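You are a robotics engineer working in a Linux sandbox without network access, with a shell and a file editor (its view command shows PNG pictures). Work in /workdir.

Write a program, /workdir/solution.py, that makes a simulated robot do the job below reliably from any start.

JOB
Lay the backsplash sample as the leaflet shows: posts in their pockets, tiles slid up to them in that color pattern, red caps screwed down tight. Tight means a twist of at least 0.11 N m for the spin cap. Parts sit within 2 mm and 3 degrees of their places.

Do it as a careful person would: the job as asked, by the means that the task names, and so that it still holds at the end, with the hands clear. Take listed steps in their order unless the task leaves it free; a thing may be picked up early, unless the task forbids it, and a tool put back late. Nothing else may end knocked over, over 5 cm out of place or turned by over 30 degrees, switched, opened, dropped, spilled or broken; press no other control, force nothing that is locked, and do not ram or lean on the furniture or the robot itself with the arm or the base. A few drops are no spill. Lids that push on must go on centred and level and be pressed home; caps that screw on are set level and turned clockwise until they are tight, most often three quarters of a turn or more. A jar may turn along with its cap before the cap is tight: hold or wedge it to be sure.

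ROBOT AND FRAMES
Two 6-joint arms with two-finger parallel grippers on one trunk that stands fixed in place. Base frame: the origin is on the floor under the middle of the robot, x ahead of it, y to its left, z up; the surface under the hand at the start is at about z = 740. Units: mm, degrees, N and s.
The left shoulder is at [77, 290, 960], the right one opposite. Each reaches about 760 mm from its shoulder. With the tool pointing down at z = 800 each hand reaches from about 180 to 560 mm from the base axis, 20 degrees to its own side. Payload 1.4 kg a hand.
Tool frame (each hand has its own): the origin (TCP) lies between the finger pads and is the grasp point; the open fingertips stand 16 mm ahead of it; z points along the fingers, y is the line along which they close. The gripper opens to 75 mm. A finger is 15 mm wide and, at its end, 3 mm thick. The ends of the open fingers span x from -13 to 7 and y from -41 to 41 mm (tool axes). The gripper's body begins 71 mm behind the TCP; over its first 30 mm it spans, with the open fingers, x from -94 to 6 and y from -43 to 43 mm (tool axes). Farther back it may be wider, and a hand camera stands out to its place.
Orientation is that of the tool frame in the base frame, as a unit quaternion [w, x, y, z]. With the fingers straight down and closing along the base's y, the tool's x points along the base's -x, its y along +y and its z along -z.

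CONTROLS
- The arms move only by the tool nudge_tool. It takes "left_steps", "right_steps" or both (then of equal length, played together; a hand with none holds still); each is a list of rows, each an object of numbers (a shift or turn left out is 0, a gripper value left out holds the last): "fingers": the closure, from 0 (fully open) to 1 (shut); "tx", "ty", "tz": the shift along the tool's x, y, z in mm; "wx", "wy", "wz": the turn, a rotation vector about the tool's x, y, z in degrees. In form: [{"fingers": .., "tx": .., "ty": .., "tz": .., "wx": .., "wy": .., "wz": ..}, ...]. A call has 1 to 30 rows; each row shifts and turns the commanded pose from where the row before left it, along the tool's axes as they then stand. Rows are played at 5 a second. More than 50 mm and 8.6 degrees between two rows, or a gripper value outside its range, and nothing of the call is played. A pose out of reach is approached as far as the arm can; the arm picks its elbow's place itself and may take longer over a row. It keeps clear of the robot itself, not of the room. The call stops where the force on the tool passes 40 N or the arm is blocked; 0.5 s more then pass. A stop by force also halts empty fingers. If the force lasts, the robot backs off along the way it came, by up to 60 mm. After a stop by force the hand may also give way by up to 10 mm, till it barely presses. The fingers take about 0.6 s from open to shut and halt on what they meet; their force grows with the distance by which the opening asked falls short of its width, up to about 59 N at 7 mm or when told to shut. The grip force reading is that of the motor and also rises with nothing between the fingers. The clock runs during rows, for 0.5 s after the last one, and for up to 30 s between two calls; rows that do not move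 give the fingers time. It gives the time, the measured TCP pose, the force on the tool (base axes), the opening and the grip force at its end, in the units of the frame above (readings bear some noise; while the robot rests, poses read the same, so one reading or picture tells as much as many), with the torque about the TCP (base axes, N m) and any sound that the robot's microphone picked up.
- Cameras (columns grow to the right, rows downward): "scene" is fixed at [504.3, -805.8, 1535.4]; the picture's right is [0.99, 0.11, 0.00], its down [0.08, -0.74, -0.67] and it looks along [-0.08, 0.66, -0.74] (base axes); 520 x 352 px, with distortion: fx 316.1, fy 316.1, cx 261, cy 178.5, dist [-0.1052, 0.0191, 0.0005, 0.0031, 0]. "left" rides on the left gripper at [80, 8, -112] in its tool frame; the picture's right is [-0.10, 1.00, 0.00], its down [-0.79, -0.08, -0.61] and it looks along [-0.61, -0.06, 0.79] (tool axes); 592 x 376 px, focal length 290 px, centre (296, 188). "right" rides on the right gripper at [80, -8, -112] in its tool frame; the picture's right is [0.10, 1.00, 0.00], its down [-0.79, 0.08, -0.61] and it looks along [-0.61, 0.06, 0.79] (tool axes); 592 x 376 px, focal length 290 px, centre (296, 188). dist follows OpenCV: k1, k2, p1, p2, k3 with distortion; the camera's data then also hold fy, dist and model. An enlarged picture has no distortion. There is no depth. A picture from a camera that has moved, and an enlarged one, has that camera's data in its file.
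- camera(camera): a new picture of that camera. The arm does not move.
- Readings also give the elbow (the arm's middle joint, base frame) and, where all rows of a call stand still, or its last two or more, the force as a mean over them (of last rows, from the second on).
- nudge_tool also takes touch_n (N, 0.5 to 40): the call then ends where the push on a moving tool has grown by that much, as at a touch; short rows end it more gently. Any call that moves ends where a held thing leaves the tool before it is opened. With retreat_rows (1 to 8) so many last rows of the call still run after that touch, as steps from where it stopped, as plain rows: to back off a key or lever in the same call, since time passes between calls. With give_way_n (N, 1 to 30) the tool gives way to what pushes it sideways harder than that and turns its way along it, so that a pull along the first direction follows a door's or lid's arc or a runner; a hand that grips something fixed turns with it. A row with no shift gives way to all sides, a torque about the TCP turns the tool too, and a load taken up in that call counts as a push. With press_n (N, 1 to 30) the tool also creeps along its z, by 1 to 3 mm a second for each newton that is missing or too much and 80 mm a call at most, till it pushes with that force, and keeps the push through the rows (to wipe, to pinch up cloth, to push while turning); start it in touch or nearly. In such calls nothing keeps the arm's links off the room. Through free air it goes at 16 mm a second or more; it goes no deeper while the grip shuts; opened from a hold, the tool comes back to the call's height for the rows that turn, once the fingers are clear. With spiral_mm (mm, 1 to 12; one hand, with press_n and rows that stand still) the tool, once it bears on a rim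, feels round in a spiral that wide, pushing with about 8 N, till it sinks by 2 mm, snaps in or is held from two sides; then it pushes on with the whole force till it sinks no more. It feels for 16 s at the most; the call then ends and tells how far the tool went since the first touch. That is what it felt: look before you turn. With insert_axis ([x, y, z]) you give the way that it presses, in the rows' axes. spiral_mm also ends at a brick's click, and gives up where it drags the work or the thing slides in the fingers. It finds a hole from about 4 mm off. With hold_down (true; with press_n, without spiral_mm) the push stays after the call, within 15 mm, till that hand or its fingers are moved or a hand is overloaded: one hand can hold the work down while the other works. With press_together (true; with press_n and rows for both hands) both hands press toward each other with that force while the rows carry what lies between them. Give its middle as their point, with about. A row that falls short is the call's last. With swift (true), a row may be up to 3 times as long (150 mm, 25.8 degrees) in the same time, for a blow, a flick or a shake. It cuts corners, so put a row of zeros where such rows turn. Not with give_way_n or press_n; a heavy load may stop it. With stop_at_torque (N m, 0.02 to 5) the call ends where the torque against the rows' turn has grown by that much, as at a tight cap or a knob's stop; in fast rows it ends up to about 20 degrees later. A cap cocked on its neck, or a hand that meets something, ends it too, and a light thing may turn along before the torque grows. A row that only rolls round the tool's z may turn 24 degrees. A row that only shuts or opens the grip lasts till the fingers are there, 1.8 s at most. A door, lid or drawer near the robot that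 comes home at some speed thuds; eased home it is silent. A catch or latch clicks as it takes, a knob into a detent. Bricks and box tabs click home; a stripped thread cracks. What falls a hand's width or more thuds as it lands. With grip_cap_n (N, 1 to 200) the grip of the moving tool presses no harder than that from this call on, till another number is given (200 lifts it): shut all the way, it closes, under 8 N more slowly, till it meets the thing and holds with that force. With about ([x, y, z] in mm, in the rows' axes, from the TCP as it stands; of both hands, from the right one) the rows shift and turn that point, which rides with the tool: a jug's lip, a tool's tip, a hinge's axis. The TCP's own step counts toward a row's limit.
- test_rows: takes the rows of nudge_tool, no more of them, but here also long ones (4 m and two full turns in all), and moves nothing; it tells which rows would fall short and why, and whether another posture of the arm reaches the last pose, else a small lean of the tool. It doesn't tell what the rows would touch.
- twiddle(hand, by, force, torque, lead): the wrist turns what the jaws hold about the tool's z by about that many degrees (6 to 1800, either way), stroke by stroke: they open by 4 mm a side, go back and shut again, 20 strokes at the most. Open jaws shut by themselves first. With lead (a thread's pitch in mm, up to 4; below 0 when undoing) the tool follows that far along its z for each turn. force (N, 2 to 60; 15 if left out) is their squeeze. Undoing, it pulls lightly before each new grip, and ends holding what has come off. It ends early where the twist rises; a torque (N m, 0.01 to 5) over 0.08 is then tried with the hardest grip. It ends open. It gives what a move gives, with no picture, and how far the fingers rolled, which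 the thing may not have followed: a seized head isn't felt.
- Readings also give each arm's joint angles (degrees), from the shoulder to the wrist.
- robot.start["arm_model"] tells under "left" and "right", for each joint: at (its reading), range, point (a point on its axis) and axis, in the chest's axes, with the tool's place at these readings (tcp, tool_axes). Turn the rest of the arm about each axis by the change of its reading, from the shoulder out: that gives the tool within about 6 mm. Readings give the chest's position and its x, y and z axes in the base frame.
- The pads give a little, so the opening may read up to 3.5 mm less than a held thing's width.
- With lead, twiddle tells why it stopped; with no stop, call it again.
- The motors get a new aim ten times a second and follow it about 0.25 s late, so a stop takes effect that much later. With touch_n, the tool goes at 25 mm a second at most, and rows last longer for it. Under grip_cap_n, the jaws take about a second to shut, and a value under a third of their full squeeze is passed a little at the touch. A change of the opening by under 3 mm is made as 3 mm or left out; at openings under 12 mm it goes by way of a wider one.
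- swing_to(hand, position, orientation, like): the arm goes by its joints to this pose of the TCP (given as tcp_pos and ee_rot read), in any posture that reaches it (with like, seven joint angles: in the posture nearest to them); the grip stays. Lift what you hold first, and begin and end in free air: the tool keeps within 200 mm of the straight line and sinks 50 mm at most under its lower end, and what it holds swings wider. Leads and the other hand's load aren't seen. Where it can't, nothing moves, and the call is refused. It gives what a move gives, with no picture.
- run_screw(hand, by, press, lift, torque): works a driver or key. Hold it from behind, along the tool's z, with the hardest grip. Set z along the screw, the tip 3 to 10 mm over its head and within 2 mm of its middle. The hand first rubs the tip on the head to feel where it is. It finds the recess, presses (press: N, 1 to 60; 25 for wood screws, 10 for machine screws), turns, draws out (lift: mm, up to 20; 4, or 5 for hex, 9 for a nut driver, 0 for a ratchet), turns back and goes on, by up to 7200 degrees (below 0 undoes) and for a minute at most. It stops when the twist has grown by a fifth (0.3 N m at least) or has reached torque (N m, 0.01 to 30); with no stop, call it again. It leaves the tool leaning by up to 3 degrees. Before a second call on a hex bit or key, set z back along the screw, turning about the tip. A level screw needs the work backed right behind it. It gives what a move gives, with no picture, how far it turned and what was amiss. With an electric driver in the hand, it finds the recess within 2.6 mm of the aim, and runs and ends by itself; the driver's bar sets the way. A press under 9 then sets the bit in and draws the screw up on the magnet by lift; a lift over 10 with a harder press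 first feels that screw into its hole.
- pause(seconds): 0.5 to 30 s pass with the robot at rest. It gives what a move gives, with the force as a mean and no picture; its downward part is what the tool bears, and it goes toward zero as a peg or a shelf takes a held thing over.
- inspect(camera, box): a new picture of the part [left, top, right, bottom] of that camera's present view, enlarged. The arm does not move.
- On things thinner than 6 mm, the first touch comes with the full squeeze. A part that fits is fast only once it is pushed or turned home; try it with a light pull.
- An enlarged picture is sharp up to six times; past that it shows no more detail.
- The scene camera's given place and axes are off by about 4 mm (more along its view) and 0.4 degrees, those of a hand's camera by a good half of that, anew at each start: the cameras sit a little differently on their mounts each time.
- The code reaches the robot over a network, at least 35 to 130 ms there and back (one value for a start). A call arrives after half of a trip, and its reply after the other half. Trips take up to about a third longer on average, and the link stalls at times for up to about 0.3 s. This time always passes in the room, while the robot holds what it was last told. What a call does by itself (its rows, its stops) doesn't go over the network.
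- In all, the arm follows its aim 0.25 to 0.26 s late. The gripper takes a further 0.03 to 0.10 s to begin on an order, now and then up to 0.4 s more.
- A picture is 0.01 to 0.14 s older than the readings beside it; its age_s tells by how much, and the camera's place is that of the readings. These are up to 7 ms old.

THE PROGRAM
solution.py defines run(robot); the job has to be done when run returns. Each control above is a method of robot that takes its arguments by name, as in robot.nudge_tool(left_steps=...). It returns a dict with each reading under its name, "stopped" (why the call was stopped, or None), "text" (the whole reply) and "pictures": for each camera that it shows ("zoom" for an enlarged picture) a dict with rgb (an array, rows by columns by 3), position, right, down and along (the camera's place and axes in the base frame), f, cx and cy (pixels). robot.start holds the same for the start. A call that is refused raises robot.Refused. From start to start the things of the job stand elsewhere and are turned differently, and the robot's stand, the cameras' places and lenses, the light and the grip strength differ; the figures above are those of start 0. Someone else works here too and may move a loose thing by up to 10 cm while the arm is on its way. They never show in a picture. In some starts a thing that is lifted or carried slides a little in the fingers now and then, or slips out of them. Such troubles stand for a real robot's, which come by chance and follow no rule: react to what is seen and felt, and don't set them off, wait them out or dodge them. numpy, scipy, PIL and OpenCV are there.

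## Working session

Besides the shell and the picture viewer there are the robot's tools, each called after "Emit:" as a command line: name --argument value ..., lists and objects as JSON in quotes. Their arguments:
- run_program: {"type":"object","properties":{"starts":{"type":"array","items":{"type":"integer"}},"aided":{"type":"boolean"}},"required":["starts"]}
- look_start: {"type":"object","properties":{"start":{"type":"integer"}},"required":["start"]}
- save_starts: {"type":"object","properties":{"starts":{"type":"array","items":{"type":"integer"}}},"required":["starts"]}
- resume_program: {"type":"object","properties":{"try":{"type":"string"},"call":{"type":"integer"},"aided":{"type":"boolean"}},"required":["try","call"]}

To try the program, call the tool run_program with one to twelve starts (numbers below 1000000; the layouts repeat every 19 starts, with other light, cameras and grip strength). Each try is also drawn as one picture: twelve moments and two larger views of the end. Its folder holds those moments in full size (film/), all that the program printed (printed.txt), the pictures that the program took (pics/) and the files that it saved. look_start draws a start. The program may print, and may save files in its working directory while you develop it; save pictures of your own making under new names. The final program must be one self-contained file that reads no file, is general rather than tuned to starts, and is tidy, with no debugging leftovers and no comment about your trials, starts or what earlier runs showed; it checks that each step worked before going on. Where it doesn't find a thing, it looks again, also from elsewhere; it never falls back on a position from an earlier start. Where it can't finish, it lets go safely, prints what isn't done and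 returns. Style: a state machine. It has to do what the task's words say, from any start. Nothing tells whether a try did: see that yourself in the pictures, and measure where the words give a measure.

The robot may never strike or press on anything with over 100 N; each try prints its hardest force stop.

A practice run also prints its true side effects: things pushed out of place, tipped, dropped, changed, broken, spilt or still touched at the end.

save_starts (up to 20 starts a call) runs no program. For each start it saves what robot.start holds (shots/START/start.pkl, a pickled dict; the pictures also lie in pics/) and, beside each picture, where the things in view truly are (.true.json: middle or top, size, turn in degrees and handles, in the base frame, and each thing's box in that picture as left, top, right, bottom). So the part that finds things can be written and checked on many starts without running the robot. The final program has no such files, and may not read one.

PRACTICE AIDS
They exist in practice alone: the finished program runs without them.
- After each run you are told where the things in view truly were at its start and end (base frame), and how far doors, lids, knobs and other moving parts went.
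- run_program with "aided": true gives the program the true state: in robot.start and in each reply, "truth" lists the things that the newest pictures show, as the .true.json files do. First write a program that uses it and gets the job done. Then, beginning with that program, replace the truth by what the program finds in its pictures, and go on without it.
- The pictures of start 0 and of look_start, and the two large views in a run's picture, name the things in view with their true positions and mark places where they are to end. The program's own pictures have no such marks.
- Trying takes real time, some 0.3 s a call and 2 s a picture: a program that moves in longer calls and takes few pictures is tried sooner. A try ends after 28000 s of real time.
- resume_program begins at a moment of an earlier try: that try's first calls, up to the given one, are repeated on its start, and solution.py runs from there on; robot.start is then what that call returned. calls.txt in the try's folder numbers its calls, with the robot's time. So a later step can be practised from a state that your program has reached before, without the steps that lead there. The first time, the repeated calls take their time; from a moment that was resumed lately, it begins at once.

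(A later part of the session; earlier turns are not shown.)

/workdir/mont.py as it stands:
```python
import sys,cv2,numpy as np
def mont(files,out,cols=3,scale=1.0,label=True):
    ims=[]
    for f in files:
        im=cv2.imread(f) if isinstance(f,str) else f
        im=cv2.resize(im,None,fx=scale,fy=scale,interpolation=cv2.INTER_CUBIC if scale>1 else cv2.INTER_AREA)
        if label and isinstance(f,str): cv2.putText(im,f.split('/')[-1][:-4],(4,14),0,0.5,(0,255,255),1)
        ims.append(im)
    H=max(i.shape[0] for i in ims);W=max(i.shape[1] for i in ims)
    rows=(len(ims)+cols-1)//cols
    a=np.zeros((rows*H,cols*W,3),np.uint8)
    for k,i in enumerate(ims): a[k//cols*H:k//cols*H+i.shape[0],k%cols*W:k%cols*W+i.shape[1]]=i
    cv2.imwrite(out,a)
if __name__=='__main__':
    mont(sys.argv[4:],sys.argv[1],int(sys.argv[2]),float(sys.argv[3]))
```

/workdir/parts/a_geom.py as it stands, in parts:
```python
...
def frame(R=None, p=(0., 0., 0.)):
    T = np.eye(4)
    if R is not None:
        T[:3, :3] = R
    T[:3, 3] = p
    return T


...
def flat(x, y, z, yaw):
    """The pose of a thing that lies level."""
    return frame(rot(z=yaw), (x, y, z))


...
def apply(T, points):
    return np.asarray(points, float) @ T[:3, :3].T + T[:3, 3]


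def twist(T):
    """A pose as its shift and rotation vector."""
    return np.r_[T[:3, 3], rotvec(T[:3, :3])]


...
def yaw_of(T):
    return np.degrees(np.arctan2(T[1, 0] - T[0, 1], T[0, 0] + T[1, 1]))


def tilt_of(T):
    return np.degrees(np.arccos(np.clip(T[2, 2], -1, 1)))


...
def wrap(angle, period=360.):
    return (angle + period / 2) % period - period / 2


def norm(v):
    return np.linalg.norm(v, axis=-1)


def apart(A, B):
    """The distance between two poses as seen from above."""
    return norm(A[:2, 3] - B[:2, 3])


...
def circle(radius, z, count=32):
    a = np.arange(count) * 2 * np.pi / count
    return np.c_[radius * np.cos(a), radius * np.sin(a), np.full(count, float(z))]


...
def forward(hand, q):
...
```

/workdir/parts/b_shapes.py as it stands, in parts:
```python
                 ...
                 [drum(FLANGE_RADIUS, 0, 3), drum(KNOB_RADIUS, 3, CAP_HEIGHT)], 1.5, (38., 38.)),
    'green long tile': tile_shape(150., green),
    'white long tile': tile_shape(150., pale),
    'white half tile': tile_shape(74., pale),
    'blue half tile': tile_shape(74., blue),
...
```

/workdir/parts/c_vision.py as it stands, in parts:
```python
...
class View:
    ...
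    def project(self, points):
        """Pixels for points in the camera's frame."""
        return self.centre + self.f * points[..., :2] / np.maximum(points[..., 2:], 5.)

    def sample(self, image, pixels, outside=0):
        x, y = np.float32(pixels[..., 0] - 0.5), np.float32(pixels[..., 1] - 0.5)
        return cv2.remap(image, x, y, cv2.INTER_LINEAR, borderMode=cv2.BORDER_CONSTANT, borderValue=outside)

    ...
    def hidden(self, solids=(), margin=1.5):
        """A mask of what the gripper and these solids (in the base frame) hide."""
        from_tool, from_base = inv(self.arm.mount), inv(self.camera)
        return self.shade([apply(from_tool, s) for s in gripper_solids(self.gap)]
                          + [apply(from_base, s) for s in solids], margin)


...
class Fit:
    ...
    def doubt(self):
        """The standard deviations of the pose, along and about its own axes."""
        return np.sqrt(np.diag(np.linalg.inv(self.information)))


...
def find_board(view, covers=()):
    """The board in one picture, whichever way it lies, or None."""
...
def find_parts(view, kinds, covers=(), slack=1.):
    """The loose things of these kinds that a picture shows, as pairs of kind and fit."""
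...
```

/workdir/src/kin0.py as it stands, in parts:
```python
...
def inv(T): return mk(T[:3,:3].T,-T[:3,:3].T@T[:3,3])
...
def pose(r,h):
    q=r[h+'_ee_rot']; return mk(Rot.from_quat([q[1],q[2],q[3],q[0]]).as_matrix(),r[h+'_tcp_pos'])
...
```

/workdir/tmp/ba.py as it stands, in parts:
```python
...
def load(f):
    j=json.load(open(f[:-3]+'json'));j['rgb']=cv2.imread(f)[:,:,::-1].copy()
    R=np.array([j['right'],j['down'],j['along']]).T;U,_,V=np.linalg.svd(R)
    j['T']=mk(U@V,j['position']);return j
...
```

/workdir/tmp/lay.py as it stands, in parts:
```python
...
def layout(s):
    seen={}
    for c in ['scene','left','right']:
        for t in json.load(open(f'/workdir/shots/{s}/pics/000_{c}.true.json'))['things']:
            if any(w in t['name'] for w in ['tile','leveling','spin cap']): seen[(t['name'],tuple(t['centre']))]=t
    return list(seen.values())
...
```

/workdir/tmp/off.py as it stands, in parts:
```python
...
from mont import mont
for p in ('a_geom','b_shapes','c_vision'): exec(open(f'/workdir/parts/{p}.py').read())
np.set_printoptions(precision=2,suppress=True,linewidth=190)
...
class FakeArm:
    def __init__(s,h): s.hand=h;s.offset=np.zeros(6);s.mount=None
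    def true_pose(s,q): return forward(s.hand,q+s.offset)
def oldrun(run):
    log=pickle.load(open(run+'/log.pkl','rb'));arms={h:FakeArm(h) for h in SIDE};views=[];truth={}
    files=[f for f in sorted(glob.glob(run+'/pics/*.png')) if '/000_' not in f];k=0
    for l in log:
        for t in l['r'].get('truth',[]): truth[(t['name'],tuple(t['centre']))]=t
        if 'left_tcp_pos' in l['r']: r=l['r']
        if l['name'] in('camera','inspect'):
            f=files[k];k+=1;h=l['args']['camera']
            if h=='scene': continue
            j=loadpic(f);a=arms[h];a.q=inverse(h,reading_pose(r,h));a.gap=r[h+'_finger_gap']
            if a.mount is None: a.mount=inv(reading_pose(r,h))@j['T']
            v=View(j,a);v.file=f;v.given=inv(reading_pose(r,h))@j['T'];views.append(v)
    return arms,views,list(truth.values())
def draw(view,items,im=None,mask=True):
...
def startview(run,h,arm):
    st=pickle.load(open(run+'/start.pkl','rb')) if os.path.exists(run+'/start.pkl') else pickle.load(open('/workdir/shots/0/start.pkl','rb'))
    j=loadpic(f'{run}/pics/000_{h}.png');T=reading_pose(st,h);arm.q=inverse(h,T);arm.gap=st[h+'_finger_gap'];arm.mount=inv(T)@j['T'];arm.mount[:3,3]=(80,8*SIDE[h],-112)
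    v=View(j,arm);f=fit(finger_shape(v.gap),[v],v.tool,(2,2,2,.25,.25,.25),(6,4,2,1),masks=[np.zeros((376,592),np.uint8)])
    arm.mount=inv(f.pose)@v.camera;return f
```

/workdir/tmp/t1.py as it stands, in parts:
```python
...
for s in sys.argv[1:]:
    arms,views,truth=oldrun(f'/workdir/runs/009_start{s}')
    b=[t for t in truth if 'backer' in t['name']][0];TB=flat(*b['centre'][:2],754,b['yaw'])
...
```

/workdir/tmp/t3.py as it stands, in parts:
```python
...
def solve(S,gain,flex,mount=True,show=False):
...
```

```bash
cd /workdir && cat > parts/d_robot.py <<'E'

# ---------------------------------------------------------------- the robot

FULL_GAP = 75.
ROW_SHIFT, ROW_TURN, MAX_ROWS = 48., 8.3, 30
FRICTION = np.array([0.25, 0.7, 0.5, 0.4, 0.45, 0.45])
STIFFNESS = np.array([80., 80., 80., 10., 10., 10.])
MID_POSTURE = np.array([0., 35., 90., 50., 0., 0.])


class Setback(Exception):
    """A step did not go as planned."""


def read_pose(reply, hand):
    w, x, y, z = reply[hand + '_ee_rot']
    return frame(Rotation.from_quat([x, y, z, w]).as_matrix(), reply[hand + '_tcp_pos'])


def camera_pose(picture):
    U, _, V = np.linalg.svd(np.array([picture['right'], picture['down'], picture['along']]).T)
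    return frame(U @ V, picture['position'])


def joint_error(q, terms):
    """How far the joints truly stand from their readings: an offset and a slope for each, and the wrist's sag."""
    error = terms[:6] + terms[6:12] * np.radians(q - MID_POSTURE)
    error[3] += terms[12] * np.radians(q[1] + q[2] + q[3] - 180)
    return error


class Calibration:
    """A Kalman filter over both arms' joint errors and the board's place, fed with pictures of the board."""
    TERMS = {'left': slice(0, 13), 'right': slice(13, 26)}
    VIEW_NOISE = np.diag([0.8, 0.8, 0.8, 0.25, 0.25, 0.2]) ** 2

    def __init__(self):
        mean = np.r_[np.zeros(6), -0.5, -0.5, -0.5, 0., -2., 0., -1.5]
        spread = np.r_[1., 1.5, 1.5, 2., 2., 2.5, np.full(7, 0.8)]
        self.state = np.r_[mean, mean, np.zeros(3)]
        self.covariance = np.diag(np.r_[spread, spread, np.zeros(3)] ** 2)
        self.knows_board = False

    @property
    def board(self):
        return flat(*self.state[26:28], BOARD_TOP, self.state[28])

    def update(self, view, result):
        seen = view.arm.mount @ inv(view.camera) @ result.pose
        moved = apart(result.pose, self.board) > 40 or abs(wrap(yaw_of(result.pose) - self.state[28])) > 12
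        if not self.knows_board or moved or not self.correct(view, seen, result, 60):
            self.state[26:] = *result.pose[:2, 3], yaw_of(result.pose)
            self.covariance[26:] = self.covariance[:, 26:] = 0
            self.covariance[26:, 26:] = np.diag([50., 50., 10.]) ** 2
            self.knows_board = self.correct(view, seen, result, np.inf)

    def correct(self, view, seen, result, gate):
        def miss(x):
            tool = forward(view.arm.hand, view.q + joint_error(view.q, x[self.TERMS[view.arm.hand]]))
            return twist(inv(flat(*x[26:28], BOARD_TOP, x[28])) @ tool @ seen)

        P = self.covariance + np.diag(np.r_[np.zeros(26), 0.3, 0.3, 0.1] ** 2)
        x = self.state
        for _ in range(3):
            r = miss(x)
            H = np.array([(miss(x + 0.01 * e) - r) / 0.01 for e in np.eye(len(x))]).T
            S = H @ P @ H.T + np.linalg.inv(result.information) + self.VIEW_NOISE
            innovation = -r - H @ (self.state - x)
            gain = P @ H.T @ np.linalg.inv(S)
            x = self.state + gain @ innovation
        if innovation @ np.linalg.solve(S, innovation) > gate:
            return False
        self.state, self.covariance = x, P - gain @ S @ gain.T
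        return True

E
cd tmp && sed -i "s/('a_geom','b_shapes','c_vision')/('a_geom','b_shapes','c_vision','d_robot')/; s/s.offset=np.zeros(6)/s.cal=cal/; s/def __init__(s,h)/def __init__(s,h,cal=None)/; s/forward(s.hand,q+s.offset)/forward(s.hand,q+(joint_error(q,s.cal.state[s.cal.TERMS[s.hand]]) if s.cal else 0))/; s/arms={h:FakeArm(h) for h in SIDE}/cal=Calibration();arms={h:FakeArm(h,cal) for h in SIDE}/" off.py && cat > t8.py <<'E'
from off import *
KINDS=[k for k in SHAPES if k!='board'];out=[];bad=[]
for s in sys.argv[1:]:
    run=f'/workdir/runs/009_start{s}';arms,views,truth=oldrun(run)
    for h in SIDE: startview(run,h,arms[h])
    cal=arms['left'].cal
    for v in views:
        f=find_board(v)
        if f: cal.update(v,f)
    b=[t for t in truth if 'backer' in t['name']][0]
    print(s,'board err',cal.state[26:]-[*b['centre'][:2],b['yaw']])
    T=[t for t in truth if any(w in t['name'] for w in('long tile','half tile','leveling','spin cap'))];hits={i:[] for i in range(len(T))}
    acc=[]
    for v in views:
        F=find_parts(v,KINDS,slack=1.5)
        for k,f in F:
            c=[(norm(f.pose[:2,3]-t['centre'][:2]),i) for i,t in enumerate(T) if k in t['name']]
            if not c or min(c)[0]>25: print('  FALSE',k,v.file[-13:],f.pose[:3,3],'%.2f %.1f'%(f.support,f.surprise));bad.append(draw(v,[(k,f)]))
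            else:
                t=T[min(c)[1]];hits[min(c)[1]].append('%.0f/%.0f'%(min(c)[0],f.pose[2,3]-t['foot_top_z'][0])+('/y%.0f'%wrap(yaw_of(f.pose)-t['yaw'],180) if k=='post' else '')+('/t%.0f'%(tilt_of(f.pose)-t['tilt']) if k in('post','cap') else ''))
        X,Y=np.meshgrid(np.arange(60,800,3.),np.arange(560,-760,-3.));S=apply(inv(v.camera),np.dstack([X,Y,X*0+742]));px=v.project(S)
        im=v.sample(v.rgb,px);im[(v.sample(v.hidden(),px,255)>0)|(S[...,2]<30)]=np.nan;acc.append(im)
    print('  ',' | '.join(T[i]['name'][:7]+' '+(' '.join(h[:3]) or 'MISSING') for i,h in hits.items()))
    import warnings;warnings.simplefilter('ignore')
    im=np.uint8(np.nan_to_num(np.nanmedian(acc,0)))[:,:,::-1].copy()
    for h in SIDE: cv2.circle(im,(0,int((560-300*SIDE[h])/3)),int(520/3),(0,255,255),1)
    cv2.line(im,(47,0),(47,500),(255,0,0),1);cv2.putText(im,s,(2,20),0,.7,(255,255,255),2);out.append(im)
pickle.dump((out,bad),open('o%s.pkl'%sys.argv[1],'wb'))
E
python3 t8.py 1 2 3 4 5 7 > o1.txt & python3 t8.py 8 9 11 14 15 16 > o2.txt; wait; cat o1.txt o2.txt; python3 -c "
from off import *
a=pickle.load(open('o1.pkl','rb'));b=pickle.load(open('o8.pkl','rb'));mont(a[0]+b[0],'m.png',6,1.2)
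if a[1]+b[1]: mont((a[1]+b[1])[:8],'m2.png',4,.7)"
```

```text
1 board err [-1.16 -5.94 -0.73]
  FALSE post /008_left.png [387.52  33.18 741.33] 0.63 1.6
  FALSE post /008_left.png [380.26  33.67 746.62] 0.71 1.5
  FALSE post 009_right.png [388.4   37.02 743.56] 0.74 0.8
  FALSE white half tile /012_left.png [373.29  17.68 751.54] 0.68 2.2
  FALSE post 013_right.png [ 710.19 -345.08  742.31] 0.64 1.5
   green l 8/1 13/1 7/1 | white l 14/-0 8/-1 9/1 | green l 12/-1 7/-3 11/1 | white h 7/-1 12/1 7/4 | blue ha 4/-8 8/-9 | levelin 11/2/y-1/t1 7/6/y-2/t5 6/-1/y-1/t1 | levelin 10/9/y0/t-3 8/13/y1/t-1 9/10/y-1/t-2 | spin ca 13/11/t-2 | spin ca 5/-2/t2 9/1/t2 4/-4/t2
2 board err [-3.6  -0.52 -0.31]
  FALSE white half tile /005_left.png [612.97 335.42 753.22] 0.98 0.5
  FALSE post /009_left.png [ 540.23 -337.27  741.5 ] 0.69 2.2
  FALSE white half tile 010_right.png [ 599.05 -343.68  753.48] 0.67 1.6
  FALSE post 013_right.png [ 619.42 -297.68  744.  ] 0.71 1.4
  FALSE white half tile /015_left.png [612.93 336.98 752.98] 0.96 0.4
   green l 7/0 5/1 5/1 | white l 2/-3 2/-3 | green l 4/-2 14/-3 3/-3 | white h 4/-2 5/2 2/-5 | blue ha 2/-8 8/-6 3/-9 | levelin 3/0/y1/t2 3/-1/y-0/t1 | levelin 8/9/y-0/t1 11/8/y-0/t0 6/8/y-0/t2 | spin ca 0/5/t0 3/9/t-2 2/6/t0 | spin ca 7/-10/t3 5/-7/t3 7/-5/t2
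3 board err [-7.49  1.17  0.44]
  FALSE white half tile /002_left.png [445.06 226.18 760.74] 0.79 2.0
  FALSE white half tile /012_left.png [449.11 217.64 757.31] 0.79 0.7
   green l 8/1 10/-1 6/0 | white l 19/4 15/6 21/8 | green l 10/-3 8/-1 | white h 12/5 21/8 8/3 | blue ha 6/-2 4/-10 7/-11 | levelin 10/10/y1/t-0 8/8/y1/t1 10/7/y2/t-2 | spin ca 9/-6/t3 6/1/t1 7/-11/t2 | spin ca 10/12/t-2 8/7/t-3 12/17/t-2 | levelin MISSING
4 board err [-6.34 -3.77 -0.92]
  FALSE post /002_left.png [533.16 181.83 742.76] 0.65 1.2
  FALSE post /002_left.png [611.21 168.83 745.11] 0.72 1.1
  FALSE post 010_right.png [ 613.71 -346.57  745.89] 0.77 1.1
  FALSE post 010_right.png [ 532.4  -382.92  744.01] 0.77 1.7
  FALSE white half tile 010_right.png [593.44 188.07 758.72] 0.69 2.1
  FALSE white half tile 013_right.png [599.49 198.79 756.3 ] 0.78 1.0
  FALSE white half tile /015_left.png [602.06 198.62 753.55] 0.80 0.8
   green l 13/-0 12/1 | white l 16/6 4/-3 | green l 5/-2 3/-3 5/-2 | white h 9/-4 10/-1 7/-3 | blue ha 7/-6 8/-10 8/-3 | levelin 3/7/y-2/t-0 2/6/y-2/t-1 6/11/y-1/t-1 | levelin 14/8/y-0/t0 17/10/y-1/t-1 12/9/y-0/t0 | spin ca 3/10/t-1 1/7/t-0 1/8/t-1 | spin ca 9/9/t-2 11/14/t-2 11/12/t-0
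5 board err [-4.18 16.75  3.1 ]
  FALSE green long tile /002_left.png [385.6  177.71 749.94] 0.97 0.8
  FALSE white long tile /002_left.png [463.25 184.28 752.72] 0.98 0.5
  FALSE green long tile 006_right.png [ 517.78 -458.73  753.81] 1.00 0.6
  FALSE post /008_left.png [269.35 207.   745.06] 1.00 0.3
  FALSE green long tile /008_left.png [385.61 177.89 752.49] 0.99 0.5
  FALSE cap 009_right.png [321.37 144.24 737.05] 1.00 2.1
  FALSE green long tile 009_right.png [ 516.59 -456.81  753.94] 1.00 0.2
  FALSE green long tile 009_right.png [387.56 180.3  753.82] 0.95 0.9
  FALSE white long tile 009_right.png [465.17 179.44 756.91] 0.95 1.0
  FALSE white half tile 009_right.png [ 435.77 -459.67  756.29] 0.89 1.4
  FALSE green long tile /012_left.png [386.14 178.42 751.41] 0.96 0.5
  FALSE white long tile /012_left.png [462.11 185.26 759.45] 0.98 1.2
  FALSE white half tile /012_left.png [461.49 220.48 755.46] 0.81 0.4
  FALSE post 013_right.png [390.02 134.44 743.88] 0.60 0.8
  FALSE white long tile 013_right.png [467.25 184.1  753.97] 0.99 0.1
  FALSE white half tile 013_right.png [464.83 221.74 753.74] 0.81 0.2
  FALSE green long tile /015_left.png [386.99 177.98 752.84] 0.99 0.3
  FALSE white long tile /015_left.png [465.58 184.06 755.75] 1.00 1.1
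  FALSE white half tile /015_left.png [386.02 212.24 743.74] 0.80 1.8
   green l 24/-2 | white l MISSING | green l MISSING | white h 23/-3 21/-1 | blue ha 20/-2 20/-9 18/-8 | levelin 24/-5/y3/t2 24/-0/y3/t1 | levelin 18/1/y3/t2 18/1/y3/t1 | spin ca 17/-15/t2 22/-9/t3 | spin ca 24/-5/t1 23/9/t1
7 board err [ 5.08 -2.08 -0.12]
   green l 4/-0 2/-0 7/-3 | white l 1/3 4/3 14/8 | green l 8/-1 6/-1 7/1 | white h 2/3 4/2 4/0 | blue ha 11/-9 | levelin 10/-0/y-1/t3 8/1/y-0/t1 6/-2/y-0/t1 | levelin 6/6/y0/t1 6/4/y-0/t1 | spin ca 13/-5/t1 9/-5/t0 10/-5/t2 | spin ca 3/8/t3 3/2/t2
8 board err [-2.66 11.58  1.29]
  FALSE post 010_right.png [617.08 200.06 743.75] 0.82 1.9
  FALSE post /012_left.png [454.26 -33.17 735.11] 0.71 2.1
  FALSE white half tile /012_left.png [ 455.26 -216.78  756.93] 0.66 1.8
  FALSE white half tile 013_right.png [596.25 208.08 755.61] 0.81 0.8
  FALSE white half tile /015_left.png [597.26 207.92 752.56] 0.91 0.8
   green l MISSING | white l 19/-2 21/1 | green l 18/1 18/-1 16/-2 | white h 19/-0 19/1 18/-2 | blue ha 21/-14 16/-12 18/-9 | levelin 17/-2/y0/t4 16/-4/y2/t2 16/-2/y2/t1 | levelin 13/15/y1/t-0 18/12/y1/t1 | spin ca 15/-2/t1 13/1/t2 14/2/t1 | spin ca 15/4/t-3 15/6/t-3 14/6/t0
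9 board err [-11.     1.81   0.83]
  FALSE post 003_right.png [ 556.48 -313.26  745.23] 0.68 1.4
  FALSE post /009_left.png [617.89 268.06 743.46] 0.74 1.2
  FALSE white half tile /015_left.png [596.22 356.94 753.2 ] 1.00 0.4
   green l 12/4 9/3 4/-3 | white l 18/-4 17/-3 | green l 19/-2 17/-2 14/-2 | white h 11/3 10/0 8/3 | blue ha 4/-2 3/-10 3/-5 | levelin 16/4/y0/t-4 21/7/y0/t0 24/6/y2/t-1 | levelin 12/9/y1/t1 5/7/y2/t0 7/11/y3/t-3 | spin ca 12/3/t-1 15/6/t-1 16/2/t-1 | spin ca 3/-6/t1 4/-5/t1 1/-7/t3
11 board err [-13.4   -3.64   0.1 ]
  FALSE post 003_right.png [ 511.57 -624.36  746.35] 0.65 1.6
  FALSE white half tile 006_right.png [ 498.63 -505.37  752.06] 0.68 1.0
  FALSE post 010_right.png [ 418.13 -115.17  745.22] 0.85 0.5
  FALSE post /012_left.png [438.69  99.22 741.26] 0.63 1.0
  FALSE post 013_right.png [454.44 115.97 743.2 ] 0.63 1.1
  FALSE post 016_right.png [ 696.76 -333.11  743.64] 0.81 1.4
   green l 15/3 14/2 | white l 10/-6 13/-2 18/5 | green l 10/-5 10/-4 13/-3 | white h 11/-1 12/0 13/1 | blue ha 11/-5 12/-7 | levelin 14/5/y-2/t-2 11/5/y-1/t-2 13/10/y-1/t-9 | levelin 12/4/y-0/t2 13/4/y0/t2 | spin ca 8/-12/t2 8/-9/t1 11/-8/t2 | spin ca 10/12/t-2
14 board err [-16.75  -4.05  -0.74]
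  FALSE green long tile 010_right.png [ 479.23 -345.13  755.81] 0.98 1.0
  FALSE green long tile 013_right.png [ 481.88 -346.44  756.53] 0.98 0.9
   green l 24/3 | white l 22/7 13/-1 14/0 | green l 14/-0 13/1 13/-0 | white h 22/-0 22/1 24/-2 | blue ha 22/-3 21/-3 21/-10 | levelin 11/-1/y-0/t1 10/-2/y-1/t1 12/2/y-1/t2 | levelin 21/10/y-1/t-2 19/12/y-1/t-3 22/5/y-1/t-2 | spin ca 9/-9/t1 6/-11/t1 | spin ca 20/-8/t2 24/1/t3 24/-10/t2
15 board err [ 2.67 -0.66 -0.26]
  FALSE post 010_right.png [603.4  153.98 743.75] 0.76 1.1
  FALSE post /012_left.png [ 718.04 -272.9   742.68] 0.63 2.2
   green l 2/0 4/-1 1/2 | white l 3/-2 4/-1 3/-1 | green l 2/-1 5/-3 3/1 | white h 7/-4 6/-1 3/-4 | blue ha 7/-7 | levelin 2/2/y-1/t1 4/3/y-1/t1 3/5/y-1/t1 | levelin 5/5/y-1/t2 5/4/y0/t1 2/4/y1/t-1 | spin ca 3/2/t-2 3/6/t-1 6/5/t0 | spin ca 4/-0/t1 3/-0/t1
16 board err [-10.8   -7.57  -1.09]
  FALSE post /009_left.png [318.2   -2.57 736.7 ] 0.60 2.0
  FALSE green long tile 010_right.png [ 580.64 -479.09  754.05] 0.99 0.5
  FALSE white half tile 013_right.png [580.69 208.25 757.23] 0.79 0.7
  FALSE white half tile /015_left.png [582.28 208.33 753.43] 0.92 0.3
   green l MISSING | white l 12/-2 11/-4 | green l 10/-3 10/-4 12/-4 | white h 17/-3 24/1 18/-4 | blue ha 15/-9 20/-10 17/-7 | levelin 6/4/y-0/t2 10/6/y-1/t2 9/2/y-0/t1 | levelin 20/3/y-1/t2 20/2/y-1/t2 22/-0/y-1/t4 | spin ca 11/-10/t2 7/-8/t2 1/-8/t1 | spin ca 17/5/t1 17/4/t1 18/4/t1
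```

View /workdir/tmp/m.png

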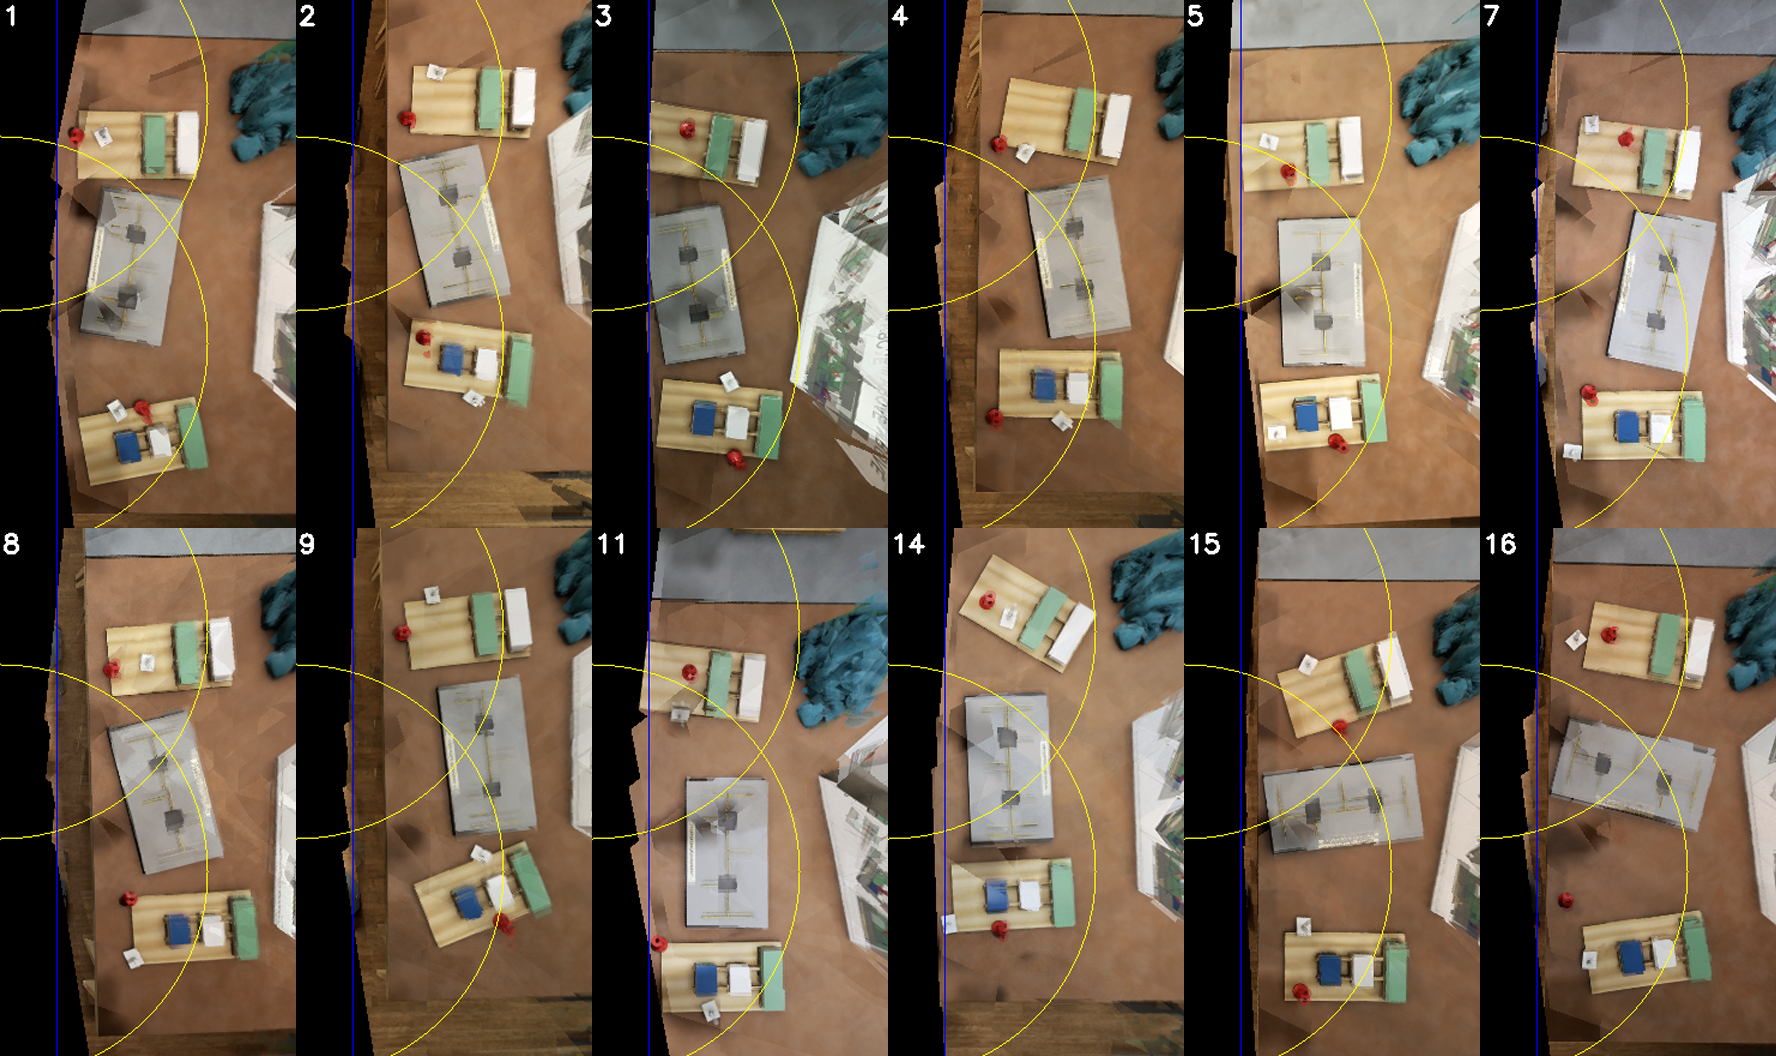

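```bash
cd /workdir/tmp && cat > t9.py <<'E'
from off import *
KINDS=[k for k in SHAPES if k!='board'];out=[]
arms,views,truth=oldrun('/workdir/runs/006_start0');cal=arms['right'].cal
startview('/workdir/runs/006_start0','right',arms['right'])
for v in views:
    f=find_board(v) if v.f<300 else None
    if f: cal.update(v,f)
print(cal.state[26:])
run='/workdir/runs/007_start0';arms,views,truth=oldrun(run);a=arms['right'];a.cal=cal;startview(run,'right',a)
for v,z in list(zip(views[::2],views[1::2]))[:7]:
    F=find_parts(v,KINDS,slack=1.5);G=[]
    for k,f in F:
        g=fit(SHAPES[k],[z],f.pose,(10,10,10,10,10,10),(2.5,1.5,1))
        print(v.file[-13:],k[:7],f.pose[:3,3],'%.1f %.1f s%.2f'%(yaw_of(f.pose),tilt_of(f.pose),f.support),*((g.pose[:3,3],'%.1f %.1f s%.2f'%(yaw_of(g.pose),tilt_of(g.pose),g.support),g.doubt()) if g.length>70 else ()))
        G.append((k,g if g.length>70 else f))
    out.append(draw(z,G))
out=[cv2.resize(o,None,fx=1,fy=1) for o in out]
mont(out[:6],'m.png',3,1)
E
sed -i 's/im\[int(u\[1\]),int(u\[0\])\]=(0,0,255) if kind!=.cap. else (255,255,0)/im[int(u[1]):int(u[1])+1+(view.f>400),int(u[0]):int(u[0])+1+(view.f>400)]=(0,0,255) if kind!="cap" else (255,255,0)/' off.py; python3 t9.py
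```

```text
[ 379.95 -103.13  -64.61]
003_right.png post [ 390.56 -519.64  747.76] 178.8 10.2 s1.00 [ 391.29 -519.94  744.07] 178.9 9.5 s0.99 [0.25 0.27 0.89 0.92 1.04 0.29]
003_right.png white h [ 450.95 -425.2   755.13] 85.9 3.9 s0.88
003_right.png blue ha [ 373.61 -420.39  751.83] 87.4 2.2 s0.98
007_right.png post [ 396.43 -515.3   746.75] 179.3 9.3 s1.00 [ 395.19 -517.67  743.39] 179.3 8.7 s0.96 [0.38 0.9  0.84 0.86 0.9  0.49]
010_right.png post [ 390.28 -518.86  745.2 ] 178.4 9.4 s1.00 [ 392.14 -519.73  742.9 ] 178.7 9.0 s0.95 [0.69 0.41 0.69 0.57 0.95 0.73]
010_right.png white h [ 449.48 -424.06  752.51] 85.0 5.6 s0.77
014_right.png post [ 353.25 -722.64  745.61] -95.6 11.1 s0.83
014_right.png cap [ 277.74 -371.82  746.89] 173.3 2.9 s0.80 [ 278.02 -371.52  748.82] 172.6 0.7 s0.93 [0.16 0.09 0.74 0.33 0.43 3.04]
014_right.png blue ha [ 379.92 -420.31  747.56] 88.0 0.3 s1.00
017_right.png cap [ 279.67 -367.89  747.78] 83.4 1.5 s0.69 [ 280.15 -369.75  746.71] 83.0 2.3 s0.86 [0.27 0.08 0.34 0.27 0.53 2.81]
017_right.png white h [ 449.74 -411.75  756.47] 86.2 1.4 s0.85
017_right.png blue ha [ 380.58 -423.96  747.26] 87.5 0.7 s0.96
020_right.png post [ 392.38 -511.54  751.14] 178.7 9.3 s1.00
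020_right.png cap [ 278.23 -372.78  745.72] 12.1 1.9 s0.87
020_right.png green l [ 534.65 -426.75  751.53] 87.9 0.6 s0.99
020_right.png white h [ 453.14 -421.07  754.44] 88.5 1.9 s0.84 [ 452.64 -420.78  754.67] 88.0 1.0 s0.88 [3.71 2.32 6.92 5.33 4.66 1.62]
020_right.png blue ha [ 375.67 -421.74  747.86] 87.4 1.1 s0.97 [ 375.64 -421.1   749.68] 87.4 0.7 s0.99 [0.22 0.09 0.41 0.76 0.39 0.18]
024_right.png post [ 467.9  -410.62  744.55] 178.4 1.1 s0.63 [ 467.98 -410.57  743.8 ] 178.6 2.5 s0.64 [1.51 5.59 6.76 3.68 1.46 0.91]
024_right.png post [ 423.81 -720.8   744.19] 176.5 9.4 s0.71
024_right.png green l [ 536.44 -424.75  751.67] 87.7 0.6 s1.00
024_right.png white h [ 456.42 -419.43  753.22] 87.6 2.4 s0.97 [ 456.52 -420.16  752.18] 87.6 2.4 s0.97 [0.27 0.08 0.31 0.52 0.24 0.21]
024_right.png blue ha [ 374.31 -421.77  749.16] 87.6 0.7 s1.00 [ 374.29 -421.94  749.33] 87.7 1.0 s1.00 [7.81 2.55 6.63 3.48 8.28 3.39]
```

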